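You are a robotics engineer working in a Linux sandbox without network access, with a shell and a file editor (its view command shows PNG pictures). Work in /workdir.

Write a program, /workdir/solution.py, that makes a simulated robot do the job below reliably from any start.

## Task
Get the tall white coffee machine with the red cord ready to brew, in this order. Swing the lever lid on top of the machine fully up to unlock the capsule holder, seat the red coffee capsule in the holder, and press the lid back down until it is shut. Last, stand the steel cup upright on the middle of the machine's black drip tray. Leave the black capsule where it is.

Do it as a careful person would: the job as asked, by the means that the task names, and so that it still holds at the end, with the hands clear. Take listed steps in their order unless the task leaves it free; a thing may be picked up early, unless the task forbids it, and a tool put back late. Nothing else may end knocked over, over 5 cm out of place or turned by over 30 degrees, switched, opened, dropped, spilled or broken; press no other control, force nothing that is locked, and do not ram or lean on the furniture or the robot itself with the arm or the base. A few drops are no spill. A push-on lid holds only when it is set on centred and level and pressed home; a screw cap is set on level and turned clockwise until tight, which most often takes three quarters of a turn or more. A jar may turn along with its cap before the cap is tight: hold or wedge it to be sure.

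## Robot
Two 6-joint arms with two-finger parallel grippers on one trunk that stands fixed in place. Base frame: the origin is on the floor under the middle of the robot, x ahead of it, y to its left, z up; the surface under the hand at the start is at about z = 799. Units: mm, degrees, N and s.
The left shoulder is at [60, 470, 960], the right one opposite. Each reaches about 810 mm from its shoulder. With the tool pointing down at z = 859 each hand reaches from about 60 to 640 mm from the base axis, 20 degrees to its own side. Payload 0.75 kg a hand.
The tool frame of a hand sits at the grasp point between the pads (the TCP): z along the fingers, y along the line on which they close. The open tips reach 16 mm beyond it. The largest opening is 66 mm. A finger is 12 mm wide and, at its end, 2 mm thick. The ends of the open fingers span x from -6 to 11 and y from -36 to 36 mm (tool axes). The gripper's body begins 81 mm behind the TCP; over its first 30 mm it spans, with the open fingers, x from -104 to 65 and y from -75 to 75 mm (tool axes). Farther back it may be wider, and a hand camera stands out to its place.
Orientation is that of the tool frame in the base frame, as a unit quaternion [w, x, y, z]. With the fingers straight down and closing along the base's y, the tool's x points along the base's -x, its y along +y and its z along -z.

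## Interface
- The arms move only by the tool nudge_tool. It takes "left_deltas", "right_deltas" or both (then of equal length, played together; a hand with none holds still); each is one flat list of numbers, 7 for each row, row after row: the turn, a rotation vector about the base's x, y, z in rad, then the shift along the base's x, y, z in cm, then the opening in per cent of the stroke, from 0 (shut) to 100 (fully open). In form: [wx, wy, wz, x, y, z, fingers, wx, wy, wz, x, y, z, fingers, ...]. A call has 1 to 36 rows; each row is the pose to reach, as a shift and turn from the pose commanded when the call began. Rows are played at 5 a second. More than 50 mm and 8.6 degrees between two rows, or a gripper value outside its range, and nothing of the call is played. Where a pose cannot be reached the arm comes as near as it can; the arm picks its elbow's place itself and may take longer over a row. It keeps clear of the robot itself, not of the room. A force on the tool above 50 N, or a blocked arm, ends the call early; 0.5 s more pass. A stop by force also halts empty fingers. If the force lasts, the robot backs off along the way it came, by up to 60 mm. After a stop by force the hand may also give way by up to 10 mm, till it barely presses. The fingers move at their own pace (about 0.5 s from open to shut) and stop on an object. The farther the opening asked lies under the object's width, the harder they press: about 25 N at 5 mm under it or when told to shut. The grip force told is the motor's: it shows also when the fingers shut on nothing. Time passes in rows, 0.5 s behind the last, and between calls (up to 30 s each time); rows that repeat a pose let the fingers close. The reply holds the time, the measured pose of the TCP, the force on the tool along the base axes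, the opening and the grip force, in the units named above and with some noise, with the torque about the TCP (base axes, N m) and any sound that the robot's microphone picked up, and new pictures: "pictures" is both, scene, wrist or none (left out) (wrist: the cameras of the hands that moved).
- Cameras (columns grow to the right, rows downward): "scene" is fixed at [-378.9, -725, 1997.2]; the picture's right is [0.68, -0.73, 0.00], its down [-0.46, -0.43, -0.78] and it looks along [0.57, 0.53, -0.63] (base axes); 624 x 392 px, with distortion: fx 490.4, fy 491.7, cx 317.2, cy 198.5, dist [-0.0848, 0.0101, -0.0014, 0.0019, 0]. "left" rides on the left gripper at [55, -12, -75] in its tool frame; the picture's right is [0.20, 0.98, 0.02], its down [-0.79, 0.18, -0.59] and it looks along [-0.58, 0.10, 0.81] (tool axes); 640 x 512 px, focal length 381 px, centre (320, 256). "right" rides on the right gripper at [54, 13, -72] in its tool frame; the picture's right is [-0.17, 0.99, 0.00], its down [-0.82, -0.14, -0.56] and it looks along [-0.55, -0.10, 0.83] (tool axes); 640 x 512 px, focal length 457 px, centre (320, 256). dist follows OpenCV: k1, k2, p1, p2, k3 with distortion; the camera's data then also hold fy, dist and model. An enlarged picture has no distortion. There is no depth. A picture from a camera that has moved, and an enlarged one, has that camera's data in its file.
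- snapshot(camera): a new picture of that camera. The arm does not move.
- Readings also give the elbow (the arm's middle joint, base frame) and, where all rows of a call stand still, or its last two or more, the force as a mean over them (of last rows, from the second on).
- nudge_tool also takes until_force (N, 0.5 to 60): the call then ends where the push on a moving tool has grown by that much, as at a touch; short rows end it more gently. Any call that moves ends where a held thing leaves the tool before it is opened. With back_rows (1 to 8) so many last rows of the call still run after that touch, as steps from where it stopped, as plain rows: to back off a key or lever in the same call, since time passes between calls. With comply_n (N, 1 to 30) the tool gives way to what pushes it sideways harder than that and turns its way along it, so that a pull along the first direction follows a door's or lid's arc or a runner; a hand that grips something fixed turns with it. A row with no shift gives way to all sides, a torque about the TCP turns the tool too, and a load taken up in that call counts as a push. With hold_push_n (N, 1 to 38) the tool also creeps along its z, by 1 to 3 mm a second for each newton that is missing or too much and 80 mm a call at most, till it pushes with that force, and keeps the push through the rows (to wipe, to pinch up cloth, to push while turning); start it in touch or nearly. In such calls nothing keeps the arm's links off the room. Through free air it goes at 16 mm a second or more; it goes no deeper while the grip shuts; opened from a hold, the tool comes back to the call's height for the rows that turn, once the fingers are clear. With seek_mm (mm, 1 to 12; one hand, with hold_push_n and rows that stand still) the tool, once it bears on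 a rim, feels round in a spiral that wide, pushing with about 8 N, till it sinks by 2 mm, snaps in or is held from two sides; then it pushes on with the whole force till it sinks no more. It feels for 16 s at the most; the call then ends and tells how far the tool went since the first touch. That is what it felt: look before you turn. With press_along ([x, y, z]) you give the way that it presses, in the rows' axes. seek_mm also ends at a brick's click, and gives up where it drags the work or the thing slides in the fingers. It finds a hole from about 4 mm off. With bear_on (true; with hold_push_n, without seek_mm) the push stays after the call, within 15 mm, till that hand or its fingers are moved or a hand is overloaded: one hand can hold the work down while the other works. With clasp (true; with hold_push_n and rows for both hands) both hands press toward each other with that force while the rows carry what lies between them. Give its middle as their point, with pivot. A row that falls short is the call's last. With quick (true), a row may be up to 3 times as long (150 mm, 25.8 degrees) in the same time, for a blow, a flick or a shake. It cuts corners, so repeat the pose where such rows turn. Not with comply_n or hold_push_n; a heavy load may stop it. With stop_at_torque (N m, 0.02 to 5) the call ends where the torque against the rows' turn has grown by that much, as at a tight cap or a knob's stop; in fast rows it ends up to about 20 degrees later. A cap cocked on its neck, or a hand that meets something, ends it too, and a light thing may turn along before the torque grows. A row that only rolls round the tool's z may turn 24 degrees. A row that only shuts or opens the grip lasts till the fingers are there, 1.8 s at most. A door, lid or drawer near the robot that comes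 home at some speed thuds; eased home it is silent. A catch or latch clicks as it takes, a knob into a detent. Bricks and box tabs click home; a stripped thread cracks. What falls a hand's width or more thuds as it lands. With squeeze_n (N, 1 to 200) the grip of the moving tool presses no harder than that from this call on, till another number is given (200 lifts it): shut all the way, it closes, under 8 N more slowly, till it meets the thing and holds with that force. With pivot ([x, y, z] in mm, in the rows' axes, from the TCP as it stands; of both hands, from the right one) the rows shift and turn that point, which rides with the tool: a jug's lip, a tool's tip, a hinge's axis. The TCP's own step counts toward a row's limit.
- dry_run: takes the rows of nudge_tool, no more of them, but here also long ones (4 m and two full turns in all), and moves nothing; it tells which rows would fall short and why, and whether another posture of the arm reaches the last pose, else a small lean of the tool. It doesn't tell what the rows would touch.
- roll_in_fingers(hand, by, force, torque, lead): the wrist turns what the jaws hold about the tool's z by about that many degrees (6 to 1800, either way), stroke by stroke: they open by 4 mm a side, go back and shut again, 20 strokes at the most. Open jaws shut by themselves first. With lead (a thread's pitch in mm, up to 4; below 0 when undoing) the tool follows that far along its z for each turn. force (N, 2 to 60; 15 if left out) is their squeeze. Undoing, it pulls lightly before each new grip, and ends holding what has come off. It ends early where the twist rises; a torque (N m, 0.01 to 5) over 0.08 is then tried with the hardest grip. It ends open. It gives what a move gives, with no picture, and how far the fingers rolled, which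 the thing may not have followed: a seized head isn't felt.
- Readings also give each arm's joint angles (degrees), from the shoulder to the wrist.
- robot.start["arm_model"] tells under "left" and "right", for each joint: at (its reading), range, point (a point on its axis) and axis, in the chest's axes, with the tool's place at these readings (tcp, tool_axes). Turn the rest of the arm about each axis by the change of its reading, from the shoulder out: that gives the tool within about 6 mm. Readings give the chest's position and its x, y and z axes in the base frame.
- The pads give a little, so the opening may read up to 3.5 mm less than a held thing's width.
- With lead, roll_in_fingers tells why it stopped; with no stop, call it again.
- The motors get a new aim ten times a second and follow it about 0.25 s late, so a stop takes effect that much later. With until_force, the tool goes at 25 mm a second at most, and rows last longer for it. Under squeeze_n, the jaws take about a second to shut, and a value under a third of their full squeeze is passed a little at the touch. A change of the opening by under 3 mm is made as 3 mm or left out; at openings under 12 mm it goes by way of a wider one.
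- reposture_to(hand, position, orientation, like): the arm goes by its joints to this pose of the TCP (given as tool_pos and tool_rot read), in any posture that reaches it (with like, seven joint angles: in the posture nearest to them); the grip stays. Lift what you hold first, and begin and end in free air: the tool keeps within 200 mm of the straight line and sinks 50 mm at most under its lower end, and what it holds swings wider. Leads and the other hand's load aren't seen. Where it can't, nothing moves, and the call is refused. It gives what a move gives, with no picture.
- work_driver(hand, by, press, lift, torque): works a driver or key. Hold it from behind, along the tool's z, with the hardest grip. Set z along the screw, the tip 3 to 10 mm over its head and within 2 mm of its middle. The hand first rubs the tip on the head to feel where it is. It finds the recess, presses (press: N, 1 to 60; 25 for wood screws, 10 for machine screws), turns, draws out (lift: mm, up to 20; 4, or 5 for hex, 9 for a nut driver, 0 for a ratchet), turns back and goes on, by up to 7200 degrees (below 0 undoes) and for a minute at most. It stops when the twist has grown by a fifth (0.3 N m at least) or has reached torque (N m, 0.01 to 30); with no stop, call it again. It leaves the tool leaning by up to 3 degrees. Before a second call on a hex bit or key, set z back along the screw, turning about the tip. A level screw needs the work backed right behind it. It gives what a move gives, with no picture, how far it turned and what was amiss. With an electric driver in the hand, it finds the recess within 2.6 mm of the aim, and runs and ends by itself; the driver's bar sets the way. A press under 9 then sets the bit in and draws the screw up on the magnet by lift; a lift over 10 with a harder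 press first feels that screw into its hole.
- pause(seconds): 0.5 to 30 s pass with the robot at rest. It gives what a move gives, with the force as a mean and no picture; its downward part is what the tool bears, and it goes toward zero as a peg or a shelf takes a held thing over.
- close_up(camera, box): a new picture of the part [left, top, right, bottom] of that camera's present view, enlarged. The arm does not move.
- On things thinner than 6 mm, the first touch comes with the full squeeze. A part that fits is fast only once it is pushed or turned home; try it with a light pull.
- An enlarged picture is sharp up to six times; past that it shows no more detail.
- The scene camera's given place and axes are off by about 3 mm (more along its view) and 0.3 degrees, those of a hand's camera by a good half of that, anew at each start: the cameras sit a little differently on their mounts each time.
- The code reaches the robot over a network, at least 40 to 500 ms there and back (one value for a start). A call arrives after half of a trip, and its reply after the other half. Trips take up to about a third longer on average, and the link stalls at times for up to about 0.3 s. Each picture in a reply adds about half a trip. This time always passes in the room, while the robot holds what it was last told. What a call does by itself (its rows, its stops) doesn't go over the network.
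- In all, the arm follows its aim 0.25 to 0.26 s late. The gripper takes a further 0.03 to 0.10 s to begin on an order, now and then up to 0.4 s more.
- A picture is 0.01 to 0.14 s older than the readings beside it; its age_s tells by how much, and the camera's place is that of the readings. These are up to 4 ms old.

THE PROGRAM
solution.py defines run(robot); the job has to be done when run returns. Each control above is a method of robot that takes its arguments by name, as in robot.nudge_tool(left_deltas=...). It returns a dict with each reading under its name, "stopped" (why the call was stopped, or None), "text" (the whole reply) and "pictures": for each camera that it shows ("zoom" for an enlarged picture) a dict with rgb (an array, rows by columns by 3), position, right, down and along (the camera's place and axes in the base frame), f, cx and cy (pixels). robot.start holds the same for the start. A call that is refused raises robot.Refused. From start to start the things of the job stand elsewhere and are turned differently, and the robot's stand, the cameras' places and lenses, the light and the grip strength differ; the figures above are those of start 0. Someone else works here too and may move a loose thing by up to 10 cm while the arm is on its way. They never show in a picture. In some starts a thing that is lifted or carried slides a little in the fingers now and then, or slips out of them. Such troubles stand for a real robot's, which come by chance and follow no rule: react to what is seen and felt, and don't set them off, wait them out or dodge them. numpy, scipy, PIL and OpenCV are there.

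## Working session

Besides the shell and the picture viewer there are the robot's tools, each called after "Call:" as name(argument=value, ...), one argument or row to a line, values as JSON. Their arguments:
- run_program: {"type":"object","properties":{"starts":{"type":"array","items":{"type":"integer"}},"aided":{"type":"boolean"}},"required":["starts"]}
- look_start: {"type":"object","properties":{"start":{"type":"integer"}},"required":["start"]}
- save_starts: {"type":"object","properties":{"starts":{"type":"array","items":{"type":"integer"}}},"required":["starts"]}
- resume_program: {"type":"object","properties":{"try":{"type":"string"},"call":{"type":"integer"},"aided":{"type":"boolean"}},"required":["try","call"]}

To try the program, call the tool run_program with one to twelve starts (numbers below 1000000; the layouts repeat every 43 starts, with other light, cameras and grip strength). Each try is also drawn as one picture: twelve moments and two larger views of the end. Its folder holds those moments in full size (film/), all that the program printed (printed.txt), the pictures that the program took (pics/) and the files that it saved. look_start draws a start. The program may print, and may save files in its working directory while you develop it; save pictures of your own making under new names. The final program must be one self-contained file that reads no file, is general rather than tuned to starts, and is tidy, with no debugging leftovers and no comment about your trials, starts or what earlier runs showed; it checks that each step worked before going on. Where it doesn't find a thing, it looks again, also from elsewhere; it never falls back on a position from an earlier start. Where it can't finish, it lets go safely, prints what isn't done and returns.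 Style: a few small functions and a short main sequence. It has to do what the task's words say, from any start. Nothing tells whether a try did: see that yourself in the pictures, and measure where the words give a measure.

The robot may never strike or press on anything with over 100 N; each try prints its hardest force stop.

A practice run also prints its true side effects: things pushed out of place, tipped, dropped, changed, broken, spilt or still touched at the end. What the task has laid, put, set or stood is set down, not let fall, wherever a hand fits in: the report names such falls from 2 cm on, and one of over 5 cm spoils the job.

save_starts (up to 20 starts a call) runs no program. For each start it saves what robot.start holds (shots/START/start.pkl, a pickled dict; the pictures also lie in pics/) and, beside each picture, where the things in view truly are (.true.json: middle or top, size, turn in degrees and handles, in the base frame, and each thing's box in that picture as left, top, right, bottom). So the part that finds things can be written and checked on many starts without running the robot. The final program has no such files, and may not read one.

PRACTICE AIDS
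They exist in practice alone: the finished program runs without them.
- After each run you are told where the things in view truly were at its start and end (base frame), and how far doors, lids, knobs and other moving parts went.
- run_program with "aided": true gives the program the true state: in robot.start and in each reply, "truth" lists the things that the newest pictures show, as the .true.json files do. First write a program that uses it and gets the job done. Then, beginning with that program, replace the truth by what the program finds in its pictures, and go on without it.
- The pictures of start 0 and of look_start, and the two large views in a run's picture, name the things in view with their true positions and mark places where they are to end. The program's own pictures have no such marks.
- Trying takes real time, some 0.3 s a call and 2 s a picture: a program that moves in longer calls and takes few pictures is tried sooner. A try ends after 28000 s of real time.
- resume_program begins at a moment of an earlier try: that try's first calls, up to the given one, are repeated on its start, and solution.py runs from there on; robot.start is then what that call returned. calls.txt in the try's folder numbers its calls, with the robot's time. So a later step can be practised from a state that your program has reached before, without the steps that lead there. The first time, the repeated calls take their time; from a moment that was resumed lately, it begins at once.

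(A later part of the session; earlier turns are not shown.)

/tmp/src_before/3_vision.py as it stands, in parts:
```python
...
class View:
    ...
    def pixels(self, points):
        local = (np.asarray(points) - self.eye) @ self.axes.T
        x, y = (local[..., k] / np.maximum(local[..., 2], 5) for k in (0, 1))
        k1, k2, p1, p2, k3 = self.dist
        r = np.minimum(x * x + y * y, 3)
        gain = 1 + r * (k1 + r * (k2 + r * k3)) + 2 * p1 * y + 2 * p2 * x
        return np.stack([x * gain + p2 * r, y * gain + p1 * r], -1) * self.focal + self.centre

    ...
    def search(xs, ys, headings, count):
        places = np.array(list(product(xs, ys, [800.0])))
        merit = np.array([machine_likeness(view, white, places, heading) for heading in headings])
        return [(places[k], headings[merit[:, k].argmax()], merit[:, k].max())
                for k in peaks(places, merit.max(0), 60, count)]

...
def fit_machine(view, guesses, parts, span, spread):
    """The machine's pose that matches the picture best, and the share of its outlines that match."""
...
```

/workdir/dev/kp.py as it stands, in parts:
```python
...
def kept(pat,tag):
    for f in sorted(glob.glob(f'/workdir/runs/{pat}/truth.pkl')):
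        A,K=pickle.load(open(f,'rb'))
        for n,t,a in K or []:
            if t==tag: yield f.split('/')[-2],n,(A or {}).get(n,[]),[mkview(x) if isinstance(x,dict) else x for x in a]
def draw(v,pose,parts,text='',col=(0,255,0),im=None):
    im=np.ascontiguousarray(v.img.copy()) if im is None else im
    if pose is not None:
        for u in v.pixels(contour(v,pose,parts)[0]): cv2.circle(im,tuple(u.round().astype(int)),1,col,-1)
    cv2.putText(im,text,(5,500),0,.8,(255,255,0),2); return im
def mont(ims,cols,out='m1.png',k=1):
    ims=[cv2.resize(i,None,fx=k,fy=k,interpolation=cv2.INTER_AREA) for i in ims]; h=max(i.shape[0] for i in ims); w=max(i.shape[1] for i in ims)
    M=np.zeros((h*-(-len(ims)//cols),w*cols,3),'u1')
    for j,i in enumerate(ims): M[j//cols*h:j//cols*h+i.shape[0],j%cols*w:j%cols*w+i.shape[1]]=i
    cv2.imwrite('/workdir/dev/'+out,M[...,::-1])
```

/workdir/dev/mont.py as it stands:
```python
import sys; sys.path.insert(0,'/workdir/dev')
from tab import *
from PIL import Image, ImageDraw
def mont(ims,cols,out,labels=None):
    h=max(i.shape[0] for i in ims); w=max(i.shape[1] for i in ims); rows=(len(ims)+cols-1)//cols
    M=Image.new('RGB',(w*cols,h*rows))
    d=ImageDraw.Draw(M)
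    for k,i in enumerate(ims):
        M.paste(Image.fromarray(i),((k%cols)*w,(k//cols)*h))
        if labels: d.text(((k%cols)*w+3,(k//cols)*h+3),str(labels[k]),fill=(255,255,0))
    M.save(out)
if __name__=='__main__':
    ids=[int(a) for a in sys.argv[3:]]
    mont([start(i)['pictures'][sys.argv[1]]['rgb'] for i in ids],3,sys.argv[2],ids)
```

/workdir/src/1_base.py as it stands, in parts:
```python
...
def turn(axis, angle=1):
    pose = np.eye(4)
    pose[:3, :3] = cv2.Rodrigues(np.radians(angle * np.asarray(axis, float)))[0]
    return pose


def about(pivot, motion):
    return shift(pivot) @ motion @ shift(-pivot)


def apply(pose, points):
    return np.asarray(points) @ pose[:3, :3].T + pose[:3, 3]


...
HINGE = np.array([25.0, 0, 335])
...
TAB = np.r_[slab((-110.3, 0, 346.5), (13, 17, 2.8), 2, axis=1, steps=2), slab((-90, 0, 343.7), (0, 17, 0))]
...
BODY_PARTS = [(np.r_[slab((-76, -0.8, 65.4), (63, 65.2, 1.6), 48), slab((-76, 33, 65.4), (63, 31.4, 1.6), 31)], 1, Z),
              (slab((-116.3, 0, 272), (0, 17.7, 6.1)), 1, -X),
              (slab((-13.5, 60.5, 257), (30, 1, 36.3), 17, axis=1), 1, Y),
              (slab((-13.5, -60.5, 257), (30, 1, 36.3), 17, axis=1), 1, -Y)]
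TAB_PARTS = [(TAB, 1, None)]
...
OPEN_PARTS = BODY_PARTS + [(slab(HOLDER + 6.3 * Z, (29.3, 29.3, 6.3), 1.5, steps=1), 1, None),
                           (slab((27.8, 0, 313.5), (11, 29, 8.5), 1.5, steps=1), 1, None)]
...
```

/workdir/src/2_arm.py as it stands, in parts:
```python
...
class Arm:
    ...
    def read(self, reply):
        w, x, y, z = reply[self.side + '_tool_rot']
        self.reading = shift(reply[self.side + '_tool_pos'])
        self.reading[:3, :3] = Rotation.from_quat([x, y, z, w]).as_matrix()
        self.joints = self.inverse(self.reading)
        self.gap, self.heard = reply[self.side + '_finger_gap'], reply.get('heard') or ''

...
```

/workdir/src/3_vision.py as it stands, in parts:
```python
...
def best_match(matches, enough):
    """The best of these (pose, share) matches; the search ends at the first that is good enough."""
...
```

```bash
cd /workdir && cat src/3_vision.py dev/hooks.py dev/kp.py dev/ed.py dev/carry.py dev/off.py
```

```text
# ---------------------------------------------------------------- fitting shapes to pictures

class View:
    """One picture, its camera, and the parts of it that are known to be hidden."""

    def __init__(self, picture):
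        self.rgb = cv2.GaussianBlur(np.asarray(picture['rgb'], np.float32), (0, 0), 0.8)
        self.raw = cv2.imencode('.png', np.asarray(picture['rgb'], np.uint8))[1]  #D
        self.eye = np.array(picture['position'], float)
        self.axes = np.array([picture['right'], picture['down'], picture['along']])
        self.focal = np.array([picture['f'], picture.get('fy', picture['f'])])
        self.centre = np.array([picture['cx'], picture['cy']]) - 0.5
        self.dist = np.array(picture.get('dist', np.zeros(5)), float)
        self.hidden = np.zeros(self.rgb.shape[:2], bool)

    def moved(self, motion):
        """The same picture, with the camera's place corrected by this motion."""
        view = copy(self)
        view.eye, view.axes = apply(motion, self.eye), self.axes @ motion[:3, :3].T
        return view

    def behind(self, *solids):
        """The same picture, without what these convex solids cover."""
        view, hidden = copy(self), self.hidden.astype(np.uint8)
        for solid in solids:
            hull = cv2.convexHull(self.pixels(solid).astype(np.int32))
            cv2.fillConvexPoly(hidden, hull, 1)
            cv2.polylines(hidden, [hull], True, 1, 24)
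        view.hidden = hidden > 0
        return view

    def depth(self, points):
        return (np.asarray(points) - self.eye) @ self.axes[2]

    def pixels(self, points):
        local = (np.asarray(points) - self.eye) @ self.axes.T
        x, y = (local[..., k] / np.maximum(local[..., 2], 5) for k in (0, 1))
        k1, k2, p1, p2, k3 = self.dist
        r = np.minimum(x * x + y * y, 3)
        gain = 1 + r * (k1 + r * (k2 + r * k3)) + 2 * p1 * y + 2 * p2 * x
        return np.stack([x * gain + p2 * r, y * gain + p1 * r], -1) * self.focal + self.centre

    def ray(self, pixel):
        """The step in space for each mm of depth, through this pixel."""
        flat = ((np.asarray(pixel) - self.centre) / self.focal).reshape(1, 1, 2)
        return np.append(cv2.undistortPoints(flat, np.eye(3), self.dist), 1) @ self.axes

    def channel(self, weights):
        return np.where(self.hidden, np.nan, self.rgb @ np.float32(weights))

    def grey(self):
        return self.channel((0, 0.4, 0.6))


def sample(image, pixels):
    return map_coordinates(image, [pixels[..., 1], pixels[..., 0]], order=1, cval=np.nan)


def covered(view, solid, points):
    """Which points fall, in the picture, on this convex solid."""
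    hull = cv2.convexHull(view.pixels(solid).astype(np.float32))
    return np.array([cv2.pointPolygonTest(hull, tuple(p), True) > -1 for p in view.pixels(points)], bool)


def outline(view, solid, spacing):
    """Points on a convex solid's silhouette, with their outward normals in the picture."""
    pixels = view.pixels(solid)
    first = cv2.convexHull(pixels.astype(np.float32), returnPoints=False)[:, 0]
    second = np.roll(first, -1)
    sides = pixels[second] - pixels[first]
    lengths = np.linalg.norm(sides, axis=1) + 1e-9
    ends = np.cumsum(lengths)
    stations = np.linspace(0, ends[-1], int(np.clip(ends[-1] / spacing, 12, 160)), endpoint=False)
    k = np.searchsorted(ends, stations, side='right')
    left = ((ends[k] - stations) / lengths[k])[:, None]
    return solid[first[k]] * left + solid[second[k]] * (1 - left), sides[k, ::-1] * (1, -1) / lengths[k, None]


def contour(view, pose, parts):
    """The visible outline points of all parts, with normals that point from dark to bright."""
    points, normals = [np.zeros((0, 3))], [np.zeros((0, 2))]
    for corners, sign, facing in parts:
        solid = apply(pose, corners)
        sight = view.eye - solid.mean(0)
        if facing is not None and sight @ pose[:3, :3] @ facing < 0.25 * np.linalg.norm(sight):
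            continue
        on, out = outline(view, solid, 4 if sign > 0 else 12)
        seen = sample(view.hidden.astype(np.float32), view.pixels(on)) == 0
        if parts is CAPSULE_PARTS:
            seen &= ~covered(view, apply(pose, next(c for c, _, _ in parts if c is not corners)), on)
        elif facing is Z:
            seen &= ~covered(view, apply(pose, HEAD), on)
        points.append(on[seen])
        normals.append(sign * out[seen])
    return np.concatenate(points), np.concatenate(normals)


def find_edges(image, pixels, normals, reach):
    """How far along each normal the picture turns brighter; NaN where it doesn't."""
    steps = np.arange(-reach - 1, reach + 1.01, 0.25)
    profile = sample(image, pixels[:, None] + steps[:, None] * normals[:, None])
    slope = np.nan_to_num(profile[:, 6:] - profile[:, :-6]) / 1.5
    peak = (slope[:, 1:-1] >= slope[:, 2:]) & (slope[:, 1:-1] >= slope[:, :-2]) & (slope[:, 1:-1] > 3)
    merit = peak * slope[:, 1:-1] * np.exp(-0.5 * (steps[4:-4] / reach) ** 2)
    return np.where(peak.any(1), steps[4:-4][merit.argmax(1)], np.nan)


def adjust(view, pose, points, misfit, spread, tolerance):
    """Moves pose, by about spread (3 shifts, 3 turns) at most, till the points' misfit is least."""
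    def motion(x):
        return shift(x[:3] * spread[:3]) @ about(points.mean(0), turn(x[3:] * spread[3:]))

    def residuals(x):
        miss = misfit(view.pixels(apply(motion(x), points))).ravel() / tolerance
        return np.r_[np.sign(miss) * np.sqrt(np.log1p(miss ** 2)), x]

    return motion(least_squares(residuals, np.zeros(6), ftol=1e-4).x) @ pose


def fit(view, image, pose, parts, spread, reaches=(12, 8, 5, 3)):
    """Draws the parts' outlines onto the picture's edges. Gives the pose and the share that match."""
    for reach in reaches + (None,):
        points, normals = contour(view, pose, parts)
        pixels = view.pixels(points)
        offsets = find_edges(image, pixels, normals, reach or 6)
        found = np.isfinite(offsets)
        if found.sum() < 16:
            return pose, 0.0
        if reach is None:
            return pose, np.mean(np.abs(offsets) < 2)
        edges, across = (pixels + offsets[:, None] * normals)[found], normals[found]
        pose = adjust(view, pose, points[found], lambda p: ((p - edges) * across).sum(1), spread, reach / 4)


def align(view, image, pose, parts, span):
    """A first match for fit: slides the outlines up to span pixels over the picture."""
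    points, normals = contour(view, pose, parts)
    if len(points) < 16:
        return pose
    level = np.log(cv2.GaussianBlur(image, (0, 0), 2) + 25)
    slides = np.array(list(product(np.arange(-span, span + 1, 3), repeat=2)))[:, None]
    pixels = view.pixels(points)
    matches = []
    for roll, scale in product((-4, 0, 4), (0.95, 1, 1.05)):
        placed = scale * (pixels - pixels.mean(0)) @ turn(Z, roll)[:2, :2] + pixels.mean(0)
        some, step = placed[::2] + slides, 4 * normals[::2]
        contrast = np.nan_to_num(sample(level, some + step) - sample(level, some - step), nan=0.2)
        merit = np.clip(contrast, -1, 0.6).mean(1)
        matches.append((merit.max(), placed + slides[merit.argmax()]))
    goal = max(matches, key=lambda match: match[0])[1]
    swing = np.cross(view.ray(pixels.mean(0)), view.ray(goal.mean(0))) / np.sum(view.ray(goal.mean(0)) ** 2)
    motion = about(view.eye, turn(np.degrees(swing)))
    return adjust(view, motion @ pose, apply(motion, points), lambda p: p - goal, (8, 8, 8, 3, 3, 3), 20)


def best_match(matches, enough):
    """The best of these (pose, share) matches; the search ends at the first that is good enough."""
    best = (None, 0)
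    for match in matches:
        best = max(best, match, key=lambda m: m[1])
        if best[1] > enough:
            break
    return best


def peaks(places, scores, apart, count):
    """Indices of the best places that lie apart from each other."""
    scores, best = np.nan_to_num(scores, nan=-np.inf), []
    for _ in range(count):
        best.append(scores.argmax())
        scores[np.linalg.norm(places - places[best[-1]], axis=1) < apart] = -np.inf
    return best


# ---------------------------------------------------------------- recognising things

def machine_likeness(view, white, places, heading):
    """For each place, how well a dark tray and side panels on a white body show there."""
    def shade(points):
        pixels = view.pixels(places[:, None] + apply(turn(Z, heading), points))
        return np.nan_to_num(sample(white, pixels), nan=0.4)

    def contrast(bright, dark):
        return np.quantile(shade(bright), 0.35, axis=1) - np.quantile(shade(dark), 0.65, axis=1)

    merit = contrast(slab(TRAY - 6 * Z, (69, 72, 0), 44, steps=3), ring(48, 0, 10) + TRAY)
    merit += 0.5 * contrast(ring(30, 352, 6) - 45 * X, [TAB.mean(0)])
    for side in (-1, 1):
        panel = np.array([-13.5, 61 * side, 257])
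        around = panel + [(-45, 0, -15), (-45, 0, 15), (-65, 0, 0), (42, 0, -15), (42, 0, 15)]
        sight = view.eye - places - 257 * Z
        facing = sight @ turn(Z, heading)[:3, 1] * side / np.linalg.norm(sight, axis=1)
        merit += np.clip(facing, 0, 0.6) * contrast(around, panel + ring(18, 0, 5)[:, [0, 2, 1]])
    return merit


def machine_candidates(view):
    """Rough poses at which the machine may stand on the counter, facing the robot; best first."""
    white = (view.rgb / np.percentile(view.rgb, 97, axis=(0, 1))).min(2).clip(0, 0.9)

    def search(xs, ys, headings, count):
        places = np.array(list(product(xs, ys, [800.0])))
        merit = np.array([machine_likeness(view, white, places, heading) for heading in headings])
        return [(places[k], headings[merit[:, k].argmax()], merit[:, k].max())
                for k in peaks(places, merit.max(0), 60, count)]

    near = np.arange(-24, 25, 3)
    found = [search(place[0] + near, place[1] + near, heading + near[3:-3], 1)[0] for place, heading, _ in
             search(np.arange(250, 900, 12), np.arange(-1150, 300, 12), np.arange(-72, 49, 12), 6)]
    return [shift(place) @ turn(Z, heading) for place, heading, _ in sorted(found, key=lambda f: -f[2])]


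def fit_machine(view, guess, parts, span, spread):
    """The machine's pose near the guess, and the share of its outlines that match the picture."""
    image = view.grey()
    pose, _ = fit(view, image, align(view, image, guess, parts, span), parts, spread, (12, 12, 8, 5))
    pose, _ = fit(view, image, pose, parts + STRIPES, spread, (3, 3))
    return fit(view, image, pose, parts, spread, ())


def counter_grid(machine, height):
    """Points at this height over the stretch of counter that lies before the robot."""
    grid = apply(machine, list(product(np.arange(-380, 130, 4), np.arange(-300, 1000, 4), [height])))
    return grid[grid[:, 0] > 150]


def dark_discs(view, places, inner, outer, count, contrast):
    """The places at which a dark disc stands out most from a brighter ring around it."""
    level = np.log(view.channel((0.8, 0.2, 0)) + 15)
    inside = sample(level, view.pixels(places[:, None] + np.r_[ring(inner, 0, 10), ring(inner / 2, 0, 3)]))
    around = sample(level, view.pixels(places[:, None] + ring(outer, 0, 16)))
    merit = np.quantile(around, 0.2, axis=1) - np.quantile(inside, 0.7, axis=1)
    return [places[k] for k in peaks(places, merit, outer, count) if merit[k] > contrast]


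def red_spots(view, places, count):
    """The places that are much redder than a ring around them."""
    redness = np.log((view.rgb[..., 0] + 8) / (view.rgb[..., 1] + 8))
    inside = sample(redness, view.pixels(places[:, None] + ring(10, 0, 8)))
    around = sample(redness, view.pixels(places[:, None] + ring(45, 0, 12)))
    merit = np.median(inside, axis=1) - np.quantile(around, 0.8, axis=1)
    return [places[k] for k in peaks(places, merit, 50, count) if merit[k] > 0.15]


def patches(mask):
    """Middle and area of each patch in the mask."""
    borders, _ = cv2.findContours(mask.astype(np.uint8), cv2.RETR_EXTERNAL, cv2.CHAIN_APPROX_SIMPLE)
    moments = [cv2.moments(cv2.convexHull(border)) for border in borders]
    return [(np.array([m['m10'], m['m01']]) / m['m00'], m['m00']) for m in moments if m['m00'] > 6]


# ======== development hooks
import pickle, time, re, traceback
np.set_printoptions(suppress=True, linewidth=250)
DEV = dict(n=0, t=0, truth={}, ov=0, calls=[])
def note(*a):
    s = ' '.join(str(np.round(x, 2 if abs(x) < 1 else 1)) if isinstance(x, float) else str(np.round(x, 1)) if isinstance(x, np.ndarray) else str(x) for x in a)
    s = re.sub(r'(?<=\S) +', ' ', s).replace('[ ', '[').replace('. ', ' ').replace('.]', ']')
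    open('log.txt', 'a').write(f"{DEV['n']} {s}\n")
def tru(name):
    return ' | '.join(' '.join(f'{k[0]}={t[k]}'.replace('.0', '').replace(',', '') for k in ('centre', 'top', 'tilt', 'now', 'at') if k in t) for t in DEV['truth'].get(name.replace('red ', 'coffee '), []))
def keep(tag, *a): DEV.setdefault('keep', []).append((DEV['n'], tag, pickle.loads(pickle.dumps(a))))
def vw(v): return dict(rgb=v.raw, eye=v.eye, axes=v.axes, focal=v.focal, centre=v.centre, dist=v.dist, hidden=np.packbits(v.hidden))
class Spy:
    def __init__(s, robot):
        s._r = robot; s.start = robot.start; s.Refused = robot.Refused; s._t(robot.start)
    def _t(s, r):
        T = r.get('truth') or []
        for t in T: DEV['truth'][t['name']] = [{**u, 'at': DEV['n']} for u in T if u['name'] == t['name']]
        if T: DEV.setdefault('all', {})[DEV['n']] = T
    def __getattr__(s, name):
        f = getattr(s._r, name)
        def g(**k):
            r = f(**k); DEV['n'] += 1; s._t(r); DEV['t'] = r.get('time_s', DEV['t'])
            extra = {a: b for a, b in r.items() if not re.match(r'(left|right)(_| joints)|chest|time_s|text|truth|pictures|[\d.]+ times', a) and b}
            if extra: note('  !!', name, extra)
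            if 'time_s' in r: DEV['calls'].append((name, k, {a: b for a, b in r.items() if a not in ('pictures', 'truth', 'text')}))
            return r
        return g
_fit = fit
def fit(view, image, pose, parts, spread, reaches=(12, 8, 5, 3)):
    out, share = _fit(view, image, pose, parts, spread, reaches)
    if len(parts) < 4 or reaches == ():
        im = np.ascontiguousarray((view.rgb * np.where(view.hidden, 1, 1)[..., None] + view.hidden[..., None] * np.array([0, 0, 50])).clip(0, 255).astype('u1'))
        for u in view.pixels(contour(view, out, parts)[0]): cv2.circle(im, (int(u[0] + .5), int(u[1] + .5)), 1, (0, 255, 0), -1)
        cv2.putText(im, '%d %.2f' % (DEV['n'], share), (5, 40), 0, .8, (255, 255, 0), 2); DEV['ov'] += 1
        cv2.imwrite('ov_%03d_%03d.jpg' % (DEV['n'], DEV['ov']), im[..., ::-1])
    return out, share
_run = run
def run(robot):
    try: _run(Spy(robot))
    except Exception as e: note('CRASH', traceback.format_exc()); print('CRASH', repr(e))
    finally:
        note('END t', DEV['t']); pickle.dump(DEV['calls'], open('calls.pkl', 'wb')); pickle.dump((DEV.get('all'), DEV.get('keep')), open('truth.pkl', 'wb'))
from off import *
import pickle
def mkview(d):
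    v=View(dict(rgb=cv2.imdecode(d['rgb'],1),position=d['eye'],right=d['axes'][0],down=d['axes'][1],along=d['axes'][2],f=d['focal'][0],fy=d['focal'][1],cx=d['centre'][0]+.5,cy=d['centre'][1]+.5,dist=d['dist']))
    v.hidden=np.unpackbits(d['hidden'])[:v.hidden.size].reshape(v.hidden.shape)>0; v.img=cv2.imdecode(d['rgb'],1); return v
def kept(pat,tag):
    for f in sorted(glob.glob(f'/workdir/runs/{pat}/truth.pkl')):
        A,K=pickle.load(open(f,'rb'))
        for n,t,a in K or []:
            if t==tag: yield f.split('/')[-2],n,(A or {}).get(n,[]),[mkview(x) if isinstance(x,dict) else x for x in a]
def draw(v,pose,parts,text='',col=(0,255,0),im=None):
    im=np.ascontiguousarray(v.img.copy()) if im is None else im
    if pose is not None:
        for u in v.pixels(contour(v,pose,parts)[0]): cv2.circle(im,tuple(u.round().astype(int)),1,col,-1)
    cv2.putText(im,text,(5,500),0,.8,(255,255,0),2); return im
def mont(ims,cols,out='m1.png',k=1):
    ims=[cv2.resize(i,None,fx=k,fy=k,interpolation=cv2.INTER_AREA) for i in ims]; h=max(i.shape[0] for i in ims); w=max(i.shape[1] for i in ims)
    M=np.zeros((h*-(-len(ims)//cols),w*cols,3),'u1')
    for j,i in enumerate(ims): M[j//cols*h:j//cols*h+i.shape[0],j%cols*w:j%cols*w+i.shape[1]]=i
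    cv2.imwrite('/workdir/dev/'+out,M[...,::-1])
def sub(f,a,b,n=1):
    f='/workdir/'+f if '/' in f else __import__('glob').glob(f'/workdir/src/{f}_*.py')[0]
    s=open(f).read(); assert s.count(a)>=1,(f,a); open(f,'w').write(s.replace(a,b,n))
def cut(f,a,b,new):
    """replace from a (incl.) up to b (excl.; None = end)"""
    f='/workdir/'+f if '/' in f else __import__('glob').glob(f'/workdir/src/{f}_*.py')[0]
    s=open(f).read(); i=s.index(a); j=len(s) if b is None else s.index(b,i); open(f,'w').write(s[:i]+new+s[j:])
import sys,glob,re,pickle,numpy as np
for f in sorted(glob.glob(f'/workdir/runs/{sys.argv[1]}/log.txt')):
    out=[]; z=None
    for l in open(f):
        l=l.replace('array','').replace('np.float64','')
        if ' PICK ' in l: 
            if out and out[-1].startswith('\n'): out.pop()
            out.append('\n  '+l.split()[2][0]+' '+l.split()[4][:3])
        m=re.match(r'(\d+) hold ([\d.]+) \[.*?\] (False|\(\(\[.*?\]).*?(t=\d+)?( a=.*)?$',l.strip())
        if m: out.append(f"{m[1]}:g{m[2]}{m[3].strip('(').replace(' ','') if float(m[2])>20 or len(sys.argv)>2 else ' '}{m[4] or ''}")
        m=re.match(r'\d+ (PUT|STAND) (\S+)',l)
        if m: out.append(m[1]+m[2])
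        m=re.match(r'\d+ release(d?) c=\[(\S+) (\S+) (\S+)\] t=(\d+)',l)
        if m and not m[1]: z=(int(m[4]),m[5])
        if m and m[1] and z: out.append(f'fall{z[0]-int(m[4])},t{z[1]}>{m[5]}')
        if 'TROUBLE' in l or 'CRASH' in l: out.append('<'+l.split()[0]+' '+l.strip().replace('the commanded pose is now the measured one','')[-45:]+'>')
        m=re.match(r'\d+ cup on tray \[(\S+ \S+)',l)
        if m: out.append('['+m[1]+']')
    print(f.split('/')[-2],' '.join(out))
"""offline environment: loads src as one namespace, fake robot from shots"""
import sys, glob; sys.path.insert(0,'/workdir/dev')
from tab import truth, start
import numpy as np
np.set_printoptions(suppress=True, linewidth=200, precision=1)
exec(''.join(open(f).read() for f in sorted(glob.glob('/workdir/src/[1-9]_*.py'))))
def note(*a): pass
class Fake:
    def __init__(s,i): s.start=start(i)
def tmachine(i):
    T=truth(i); m=T['capsule coffee machine']
    return shift(*m['centre'][:2], m['foot_top_z'][0]) @ turn(Z, m['yaw']+90)
def place(i):
    w=Workplace(Fake(i)); w.machine=tmachine(i); T=truth(i)
    if 'coffee capsule' in T: c=T['coffee capsule']; w.capsule.pose=shift(*c['centre'][:2], c['foot_top_z'][1]-1)
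    if 'steel cup' in T:
        c=T['steel cup']; w.cup.pose=shift(*c['centre'][:2], c['foot_top_z'][1]); w.cup.radius=c['size'][1]/2+1; w.cup.height=c['size'][2]
    return w
```

```bash
cd /workdir && ./lg 4 'DONE seat the red' -m | cut -c1-220 | sed -n '1,45p'; ls runs/023_start4 | head -40
```

```text
== /workdir/runs/023_start4
95 DONE seat the red capsule
95  travel right [0] -26.9
96   mv r 9 [507.4 -352.8 1192.3] e [-1.6 -0.5 2.9] q [17 -3 78 -6 69 17] F [16 4 12] 65.6
98   sight 0.79
98   correct r [-0.5 -1.9 -4.2 -1 3.5 -4 ] -> [1.1 -0.1 1 -4.4 -4.2 -1.6 -0.5 6.4 0.8]
98 lid angle -1.5 0.06172677 c=[686 -365 1204] n=100 a=98
98  travel right [0] -40.3
99   mv r 9 [401.4 -343 1160.7] e [1.9 1.1 3.6] q [19 -2 72 2 105 17] F [-4 -2 -5] 65.6
101   sight 0.99
101   correct r [-1.9 0.5 1.4 -0.2 1.8 -1.7] -> [0.7 0.2 1 -4.3 -3.7 -1.2 1.4 11.7 6 ]
101 lid angle -1.5 0.11062987 c=[686 -365 1204] n=100 a=101
101  travel right [8] -0.09
102   mv r 10 [476.5 -306.8 1225 ] e [0.1 1 0.5] q [20 22 26 4 121 20] F [8 2 12] 0.0
103   mv r 8 [546.3 -381.2 1213.4] e [-0.4 -1.5 0.7] q [10 13 47 1 92 6] F [22 4 17] 0.0
104   mv r 14 [545.8 -379.6 1151 ] e [-0.9 -0 1.3] q [10 7 68 1 77 7] F [18 4 10] 0.0
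105   mv r 1 [546.1 -379.4 1145.6] e [-0.6 0.2 1.9] q [10 7 70 1 76 7] F [20 3 12] 0.0
106   mv r 2 [546.1 -379.7 1138.5] e [-0.5 -0.2 0.7] q [10 7 71 1 74 8] F [18 4 10] 0.0
107   mv r 2 [545.8 -379.5 1133.8] e [-0.9 0 2 ] q [10 7 73 1 73 8] F [19 3 11] 0.0
108   mv r 2 [545.8 -380.2 1127.8] e [-0.9 -0.7 2 ] q [10 7 74 0 72 8] F [18 2 9] 0.0
109   mv r 2 [546.2 -380.3 1123.9] e [-0.5 -0.7 4.1] q [10 6 75 1 71 8] F [17 3 11] 0.0
110   mv r 13 [546.6 -378.7 1198.3] e [-0 0.9 0.7] q [10 11 54 1 88 7] F [-19 -2 -16] 0.0
110  travel right [1] -0.42
111   mv r 7 [399.1 -343.7 1208.2] e [-1.2 -0.6 0.8] q [19 1 60 2 114 17] F [13 4 9] 65.8
112   mv r 6 [398.3 -343.9 1157.7] e [-1.3 0.3 0.7] q [19 -3 75 2 103 16] F [15 4 12] 65.8
114   sight 1.0
114   correct r [0.2 0.2 0.8 -0.1 1.1 -1 ] -> [0.6 0.3 1 -4.3 -3.5 -0.9 3.4 14 8.4]
114 lid angle -1.5 0.11145775 c=[686 -365 1204] n=100 a=114
114 DONE press the lid shut
114 FETCH -13.7 -13.7 12.0
114  travel right [0] -4.5
115   mv r 14 [202.4 -468.6 998.4] e [0.2 0 0.2] q [0 -62 147 0 75 0] F [5 -2 8] 65.8
115 PICK left steel cup 12.0 -0.0 65.0
115  travel left [0] -2.4
116   mv l 14 [448.2 333.4 984 ] e [-1.7 1.8 1.1] q [-18 -3 112 -2 45 8] F [-14 6 -4] 49.8
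118 inspect steel cup [505.6 272.2 881.3] (array([498.7, 270.8, 878 ]), np.float64(0.9)) c=[508 275 839] t=0 a=118
118   correct l [0 -0 3.3 -0.5 0.8 0 ] -> [-0 0.2 0.1 -1.4 0.8 -0.4 0 0 1.5]
119   mv l 8 [493.5 306.1 919.2] e [0.6 -1.2 1.7] q [-20 11 108 -2 35 7] F [-15 6 0] 49.8
121 inspect steel cup [497.9 270.4 878.1] (array([497.4, 270.2, 878.5]), np.float64(0.7)) c=[508 275 839] t=0 a=121
121   correct l [0 0 2.8 -0.2 0.7 0 ] -> [-0 0.2 0.1 -1.5 1 -0.5 0 0 1.9]
122   mv l 2 [505 301.3 902.8] e [0.4 -0.2 0.5] q [-20 14 106 -2 33 7] F [-15 6 2] 49.8
123   mv l 7 [515.9 295.2 875.5] e [-0.3 -1.2 0.4] q [-20 19 105 -1 30 6] F [-15 6 1] 49.8
124   fingers 0 2.9
125   mv l 6 [517.1 294.3 896 ] e [-0.3 -0.3 2.3] q [-20 17 104 -1 32 6] F [-1 2 -11] 2.9
127 hold 2.9 [6.8 -30.6 -6.5] (array([4.6, -31.3, -8.2]), array([-1.1, 0.9, 0.5])) c=[511 271 859] t=1 a=127
calls.pkl
calls.txt
film
film.png
log.txt
ov_004_001.jpg
ov_004_002.jpg
ov_004_003.jpg
ov_006_004.jpg
ov_008_005.jpg
ov_009_006.jpg
ov_012_007.jpg
ov_012_008.jpg
ov_012_009.jpg
ov_012_010.jpg
ov_012_011.jpg
ov_012_012.jpg
ov_013_013.jpg
ov_016_014.jpg
ov_019_015.jpg
ov_022_016.jpg
ov_026_017.jpg
ov_033_018.jpg
ov_037_019.jpg
ov_037_020.jpg
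ov_037_021.jpg
ov_037_022.jpg
ov_037_023.jpg
ov_037_024.jpg
ov_037_025.jpg
ov_037_026.jpg
ov_040_027.jpg
ov_040_028.jpg
ov_040_029.jpg
ov_046_030.jpg
ov_049_031.jpg
ov_065_032.jpg
ov_065_033.jpg
ov_065_034.jpg
ov_065_035.jpg
```

```bash
cd /workdir && ./lg 4 '.' | cut -c1-220 | sed -n '1,62p' | grep -v correct; ls runs/023_start4/ov_09[0-9]* runs/023_start4/ov_10* runs/023_start4/ov_03[0-4]*; cat dev/mf.py
```

```text
== /workdir/runs/023_start4
4 scene machine [656.7 -371.7 801.4] 4.3 0.85
4 c=[656 -372 963] t=0 a=1
6 spot red capsule [533.4 137 828.3] stretch% 98.3
9 spot steel cup [505.6 272.2 881.3] stretch% 98.9
13 spot black capsule [618.2 49.9 828.3] stretch% 98.7
16   sight 1.0
19   sight 0.99
22   sight 0.99
22 lid angle 0.5 0.3377195 c=[610 -375 1145] n=-0 a=22
33   sight 0.93
33 lid angle 102.0 0.16110714 c=[702 -369 1204] n=100 a=33
33 DONE swing the lid up
33 FETCH -13.0 -13.0 12.0
34 PICK left red capsule 12.0 0.0 72.0
37 inspect red capsule [533.4 137 828.3] (array([534.7, 137.9, 829.6]), np.float64(2.0)) c=[536 141 815] t=0 a=37 | c=[621 53 815] t=0 a=37
37 spare [615.5 44.8 826.5]
40 inspect red capsule [528.2 136.9 828.3] (array([526.7, 136.7, 830 ]), np.float64(0.5)) c=[536 141 815] t=0 a=40 | c=[621 53 815] t=0 a=40
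40 spare [612.9 45.1 827.7]
40 spare [613 45.1 827.6]
46 hold 37.6 [5.1 0.2 2 ] (array([4.8, -1 , 1.3]), array([1.4, 1.2, -0.5])) c=[537 138 839] t=1 a=46 | c=[621 53 815] t=0 a=46
46 handover 14.5 [437.4 13.4 828.8] -50.4
49 hold 37.8 [4.8 -1 1.3] (array([7.1, -1.2, 7.2]), array([-0.9, -1.1, 0.3])) c=[450 16 840] t=2 a=49 | c=[621 53 815] t=0 a=49
57 PUT 0.6 [0.6 0 1.5 2.7 1.9 3 5.5]
57 release c=[450 16 815] t=1 a=57 | c=[621 53 815] t=0 a=57
61 released c=[450 16 815] t=0 a=61 | c=[621 53 815] t=0 a=61
62 PICK right red capsule 12.0 0.0 58.0
65 inspect red capsule [439 12.8 829.3] (array([445.1, 12 , 823.3]), np.float64(1.3)) c=[450 16 815] t=0 a=65 | c=[621 53 815] t=0 a=65
68 inspect red capsule [446.3 12.5 826.6] (array([445.7, 12.2, 828.4]), np.float64(0.9)) c=[450 16 815] t=0 a=68 | c=[621 53 815] t=0 a=68
74 hold 35.0 [2.3 -1.2 0.8] (array([2 , 0.7, -0.1]), array([-0.3, 1.4, 0.2])) c=[449 17 837] t=1 a=74 | c=[621 53 815] t=0 a=74
79 hold 34.9 [2 0.7 -0.1] (array([2.2, 0.7, -1.2]), array([1.7, 0.4, -1.1])) c=[537 -426 1174] t=3 a=79
79   sight 1.0
81 above c=[603 -376 1146] t=2 a=81 t=[606 -375 1106] a=81
88 PUT -2.3 [0.5 -3.1 -0.8 -0.3 0.8 2.7]
88 SEAT c=[603 -376 1120] t=3 a=88 t=[606 -375 1106] a=88
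88 release c=[603 -376 1120] t=3 a=88
92 released c=[589 -378 1120] t=0 a=92
95   sight 0.72
95 seated (array([-1.5, -0.7, 0.5]), 2) c=[589 -378 1120] t=0 a=95 t=[590 -376 1106] a=95
95 DONE seat the red capsule
98   sight 0.79
98 lid angle -1.5 0.06172677 c=[686 -365 1204] n=100 a=98
101   sight 0.99
101 lid angle -1.5 0.11062987 c=[686 -365 1204] n=100 a=101
114   sight 1.0
114 lid angle -1.5 0.11145775 c=[686 -365 1204] n=100 a=114
114 DONE press the lid shut
114 FETCH -13.7 -13.7 12.0
runs/023_start4/ov_033_018.jpg
runs/023_start4/ov_095_061.jpg
runs/023_start4/ov_095_062.jpg
runs/023_start4/ov_095_063.jpg
runs/023_start4/ov_095_064.jpg
runs/023_start4/ov_098_065.jpg
runs/023_start4/ov_098_066.jpg
runs/023_start4/ov_098_067.jpg
runs/023_start4/ov_101_068.jpg
import sys; sys.path.insert(0,'/workdir/dev')
from mont import *
out=sys.argv[1]; cols=int(sys.argv[2]); fs=sys.argv[3:]
mont([np.array(Image.open(f).convert('RGB')) for f in fs],cols,out,[ '/'.join(f.split('/')[-3:]) for f in fs])
```

```bash
cd /workdir && for s in 4 5 13 41 2; do ./lg $s 'above' -m | cut -c1-200 | sed -n '/PUT/,/seated/p' | head -14; done; python3 dev/mf.py dev/m1.png 2 runs/023_start4/ov_095_061.jpg runs/023_start4/ov_098_065.jpg runs/023_start4/ov_101_068.jpg runs/023_start4/ov_033_018.jpg
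```

```text
88 PUT -2.3 [0.5 -3.1 -0.8 -0.3 0.8 2.7]
88 SEAT c=[603 -376 1120] t=3 a=88 t=[606 -375 1106] a=88
88 release c=[603 -376 1120] t=3 a=88
89   fingers 42 35.4
90   mv r 6 [609.9 -375.7 1131.9] e [0.5 0.2 -10.3] q [9 21 53 2 74 9] F [-27 -4 -23] 35.5
91   fingers 66.0 35.7
92   mv r 9 [580 -377.7 1184.8] e [-0 1.8 2.9] q [9 17 49 2 82 9] F [-2 0 -10] 65.6
92 released c=[589 -378 1120] t=0 a=92
92  travel right [0] -23.9
93   mv r 7 [527.5 -359.2 1181.7] e [-2.6 -0.6 3.2] q [13 21 38 1 105 11] F [-23 -6 -19] 65.6
95   sight 0.72
95   correct r [14.3 2.5 2.4 1.1 -5.9 -2.2] -> [1.5 -0.1 0.8 -4.4 -5.1 -1.8 -3 2.4 -0.7]
95 seated (array([-1.5, -0.7, 0.5]), 2) c=[589 -378 1120] t=0 a=95 t=[590 -376 1106] a=95
135 PUT 4.4 [-0.1 -1.7 0.3 2.6]
89 PUT -1.6 [2.3 0.3 1.7 1.4 0.7 2.9 5.2]
89 SEAT c=[585 -302 1115] t=3 a=89 t=[589 -302 1101] a=89
89 release c=[585 -302 1115] t=3 a=89
90   fingers 42 38.1
91   mv r 6 [597.8 -298.7 1122.9] e [0.6 0.4 -10 ] q [18 19 57 -4 71 11] F [-28 -8 -21] 38.8
92   fingers 66.0 38.8
93   mv r 9 [569 -302.7 1174.4] e [1.5 0 1.7] q [19 16 52 -4 79 10] F [-1 -1 -9] 66.0
93 released c=[569 -305 1114] t=0 a=93
93  travel right [0] -31.2
94   mv r 6 [527.4 -293.7 1179 ] e [-0.7 0.6 1.3] q [21 16 47 -2 93 12] F [-16 -8 -15] 66.0
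96   sight 1.0
96   correct r [16.4 2.2 -1.6 -0.1 -0.5 1.8] -> [0.8 0.7 0.2 -3.2 -2.1 -0.5 12.9 8.3 -4.4]
96 seated (array([-4.1, 0.8, -1.9]), 2) c=[569 -305 1114] t=0 a=96 t=[573 -305 1101] a=96
143 PUT 0.73 [-2.1 -2.3 -2.6 -0.5 1.5 3.1]
57 PUT -1.6 [-0.6 -1.7 0.4 -0.9 1.1 3.2]
57 SEAT c=[381 -835 1120] t=3 a=57 t=[386 -837 1104] a=57
57 release c=[381 -835 1120] t=3 a=57
58   fingers 42 35.3
59   mv r 6 [390.5 -839.9 1138 ] e [0.1 0 -10.2] q [-53 5 77 11 65 -22] F [-11 15 -17] 35.6
60   fingers 66.0 35.7
61   mv r 9 [365.9 -825.1 1188.8] e [1.4 -1.2 1.1] q [-54 1 72 11 73 -22] F [3 -1 -6] 65.7
61 released c=[373 -829 1118] t=0 a=61
61  travel right [0] -25.1
62   mv r 6 [334 -783.2 1185.3] e [0.1 1.1 4.4] q [-51 2 66 4 94 -17] F [-10 10 -14] 65.7
64   sight 0.98
64   correct r [9.3 -7 -0.7 -0.5 -0.4 -0.4] -> [-0.3 0.7 0.8 1.6 -0.3 -3.6 9.9 -8.2 13.5]
64 seated (array([-2.9, -0.3, -3.3]), 2) c=[373 -829 1118] t=0 a=64 t=[377 -831 1104] a=64
114 PUT 0.29 [-3 -2.2 -1 -2.2 -0.4 1.2 3.4]
57 PUT -0.13 [2.5 1.5 2 1 2 4.5]
57 SEAT c=[464 -778 1116] t=3 a=57 t=[467 -780 1099] a=57
57 release c=[464 -778 1116] t=3 a=57
58   fingers 42 34.6
59   mv r 6 [464.6 -782 1133.5] e [0.3 -0.2 -10.6] q [-39 10 71 6 67 -9] F [-16 11 -20] 35.0
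60   fingers 66.0 35.0
61   mv r 9 [440.4 -766.7 1185.6] e [1.1 -0.4 1.7] q [-39 6 67 5 76 -9] F [0 1 -10] 65.9
61 released c=[453 -770 1113] t=0 a=61
61  travel right [0] -28.9
62   mv r 2 [409.9 -728.2 1186.3] e [0.4 -0.4 -2.4] q [-37 3 67 4 87 -6] F [12 -12 9] 65.9
64   sight 0.95
64   correct r [10.1 -7.1 -0.1 -0.2 0.2 0 ] -> [0.3 0.1 1.2 -1.8 -2.6 -1.4 2.4 -5.7 14 ]
64 seated (array([-4 , 0.8, -2.1]), 2) c=[453 -770 1113] t=0 a=64 t=[456 -773 1099] a=64
88 PUT -3.5 [2.6 1.9 1.3 0 0.7 1.2 3.4 5.9]
88 SEAT c=[556 -340 1121] t=1 a=88 t=[559 -340 1107] a=88
88 release c=[556 -340 1121] t=1 a=88
89   fingers 42 36.0
90   mv r 6 [553.1 -342.9 1137 ] e [0.7 0.2 -10.7] q [20 12 66 -13 71 18] F [-23 -8 -21] 36.4
91   fingers 66.0 36.5
92   mv r 9 [525.9 -345.3 1187.1] e [1.4 -1.7 -0.7] q [21 9 60 -14 80 17] F [1 0 -8] 65.9
92 released c=[558 -338 1121] t=0 a=92
92  travel right [0] -24.6
93   mv r 6 [470.8 -320.3 1184.7] e [-1.3 0.1 2.9] q [25 10 55 -10 97 21] F [-17 -8 -16] 65.9
95   sight 0.97
95   correct r [2 -1.7 -0.9 0.1 -0.2 -0.1] -> [-0.8 0.2 1.2 3.7 -0.4 -2.1 -4.5 -12.7 9.1]
95 seated (array([0.9, 0.8, -3.5]), 1) c=[558 -338 1121] t=0 a=95 t=[559 -339 1107] a=95
142 PUT 0.59 [-0.4 1.2 0.8 1 1.1 3.1 5.3]
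```

View /workdir/dev/m1.png

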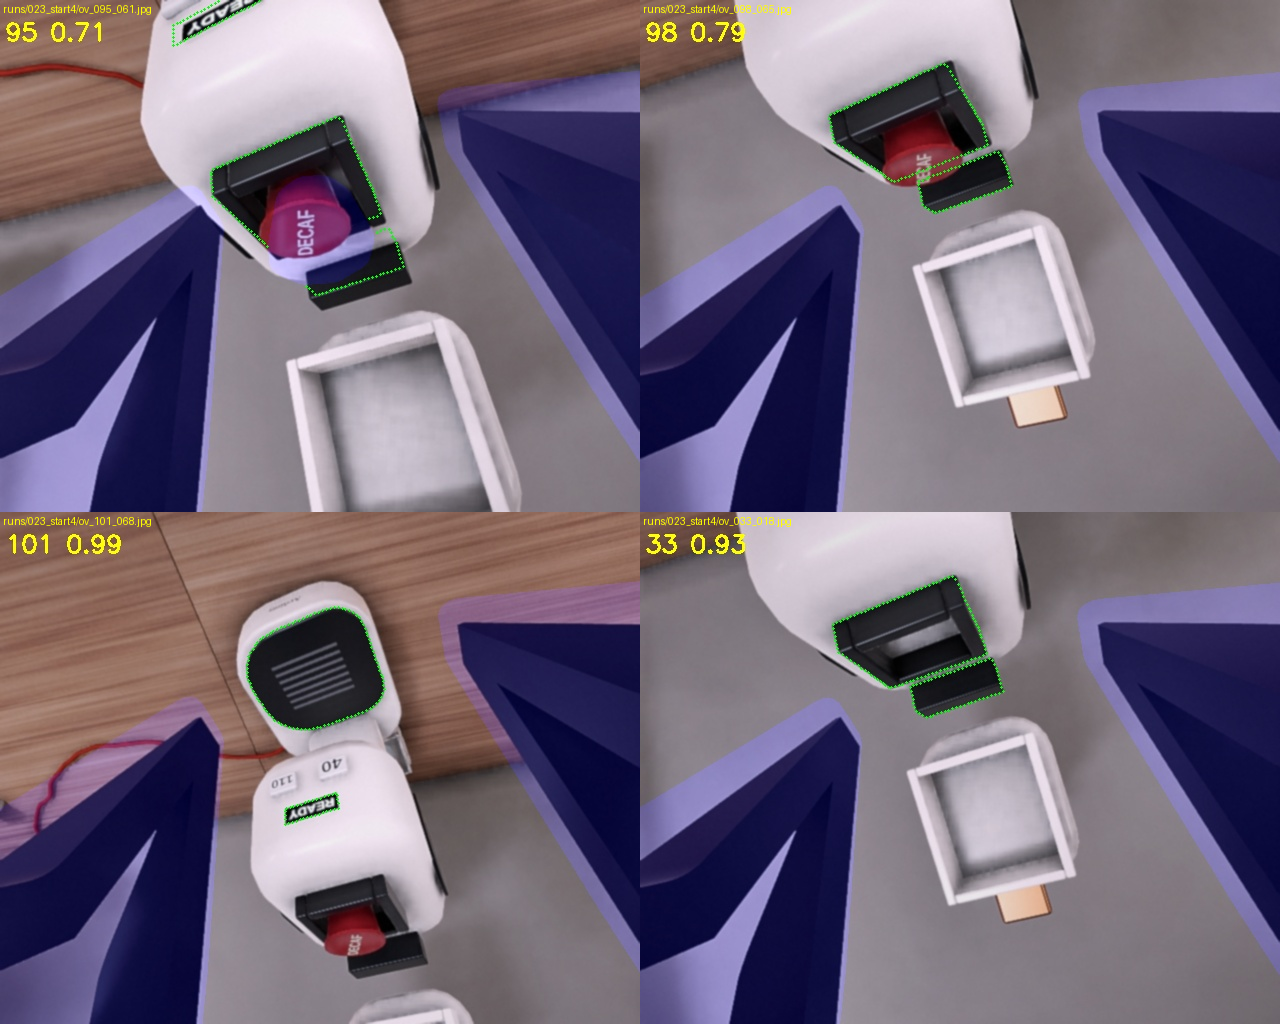

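```bash
cd /workdir && cat runs/02*/log.txt | grep '  sight' | awk '{print $3}' | sort -n | uniq -c | tr '\n' ';'; echo; cat runs/02*/log.txt | grep 'lid angle' | sed 's/c=.*n=//' | awk '{printf "%s/%.2f/%s  ", $4,$5,$6}'; echo; grep -h -B1 ' SEAT' runs/01[5-9]*/log.txt runs/02*/log.txt | grep PUT | awk '{printf "%s ", $3}'; ls runs | wc -l; ls runs | tail -30 | tr '\n' ' '
```

```text
      1 0.72;      3 0.79;      1 0.8;      1 0.81;      1 0.82;      1 0.83;      2 0.84;      1 0.85;      1 0.86;      1 0.9;      1 0.91;      4 0.93;      1 0.95;      1 0.96;     10 0.97;     16 0.98;     49 0.99;     94 1.0;
0.0/0.35/-0  103.0/0.20/100  0.5/0.34/-0  0.0/0.35/-0  0.5/0.34/-0  102.0/0.16/100  5.0/0.02/100  102.5/0.16/100  0.5/0.34/-0  103.0/0.18/100  0.5/0.34/-0  0.0/0.34/-0  103.0/0.19/100  0.0/0.34/-0  0.0/0.35/-0  0.5/0.34/-0  103.5/0.20/99.7  0.0/0.35/-0  0.5/0.33/-0  0.0/0.34/-0  102.0/0.19/100  0.0/0.34/-0  0.5/0.34/-0  0.5/0.34/-0  102.0/0.18/100  0.5/0.34/-0  0.5/0.34/-0  0.0/0.35/-0  104.5/0.18/100  0.5/0.35/-0  0.5/0.34/-0  102.5/0.16/100  101.5/0.16/100  0.5/0.34/-0  0.0/0.34/-0  102.0/0.20/100  101.0/0.20/100  0.0/0.34/-0  0.5/0.34/-0  103.0/0.16/100  101.0/0.14/100  0.0/0.34/-0  0.0/0.34/-0  101.5/0.18/100  101.0/0.12/100  0.5/0.34/-0  0.5/0.34/-0  102.5/0.17/100  101.5/0.17/100  0.5/0.34/-0  0.5/0.34/-0  102.0/0.16/100  -1.5/0.06/100  -1.5/0.11/100  -1.5/0.11/100  0.5/0.34/-0  101.5/0.19/100  100.5/0.12/100  0.5/0.33/-0  0.5/0.34/-0  102.0/0.17/100  101.0/0.18/99.8  0.5/0.34/-0  0.0/0.33/-0  101.5/0.16/100  101.0/0.14/100  0.5/0.34/-0  
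-1.6 -1.9 -3.5 -0.94 -2.3 -0.13 -1.6 5.5 62
017_start0 017_start10 017_start21 017_start3 018_start10 019_start0 019_start1 019_start10 019_start17 019_start21 019_start29 019_start3 019_start37 020_start0 021_start1 021_start10 021_start17 021_start21 021_start29 021_start3 021_start37 022_start1 023_start13 023_start19 023_start2 023_start20 023_start4 023_start41 023_start5 023_start6 
```

```bash
cd /workdir && cat > dev/t12.py <<'E'
from kp import *
import re
out=[]
for run,n,T,(v,m,k) in kept('02*','sight'):
    log=open(f'/workdir/runs/{run}/log.txt').read()
    g=re.search(rf'^{n} lid angle (\S+) (\S+) .*n=(\S+)',log,re.M)
    if not g: continue
    parts=OPEN_PARTS if k==6 else BODY_PARTS
    guesses = [about(v.eye, turn(v.axes[2], roll)) @ m for roll in (0, -7, 7)]
    seen,share=best_match((fit_machine(v, gs, parts, 75, (12, 12, 12, 3, 3, 3)) for gs in guesses), 0.88)
    out.append((run,n,k,float(g[3]),float(g[1]),float(g[2]),v,seen,share))
pickle.dump([(a,b,c,d,e,f,{k:(x if k not in('rgb',) else None) for k,x in v.__dict__.items()},s,sh) for a,b,c,d,e,f,v,s,sh in out],open('/workdir/dev/lids.pkl','wb'))
ims=[]
for run,n,k,tr,a,c,v,seen,share in out:
    if k!=6: continue
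    lid=seen@about(HINGE,turn(Y,tr))
    im=draw(v,lid,TAB_PARTS); u=v.pixels(apply(lid,TAB.mean(0))).astype(int)
    im=np.pad(im,((100,100),(100,100),(0,0)))[u[1]+30:u[1]+150,u[0]+40:u[0]+160].copy(); im=cv2.resize(im,None,fx=1.5,fy=1.5)
    cv2.putText(im,f'{run[1:3]}{run[9:]} {n} {c:.2f}',(2,172),0,.5,(255,255,0),1); ims.append(im)
mont(ims,7)
E
cd dev && python3 t12.py
```

```text
(no output)
```

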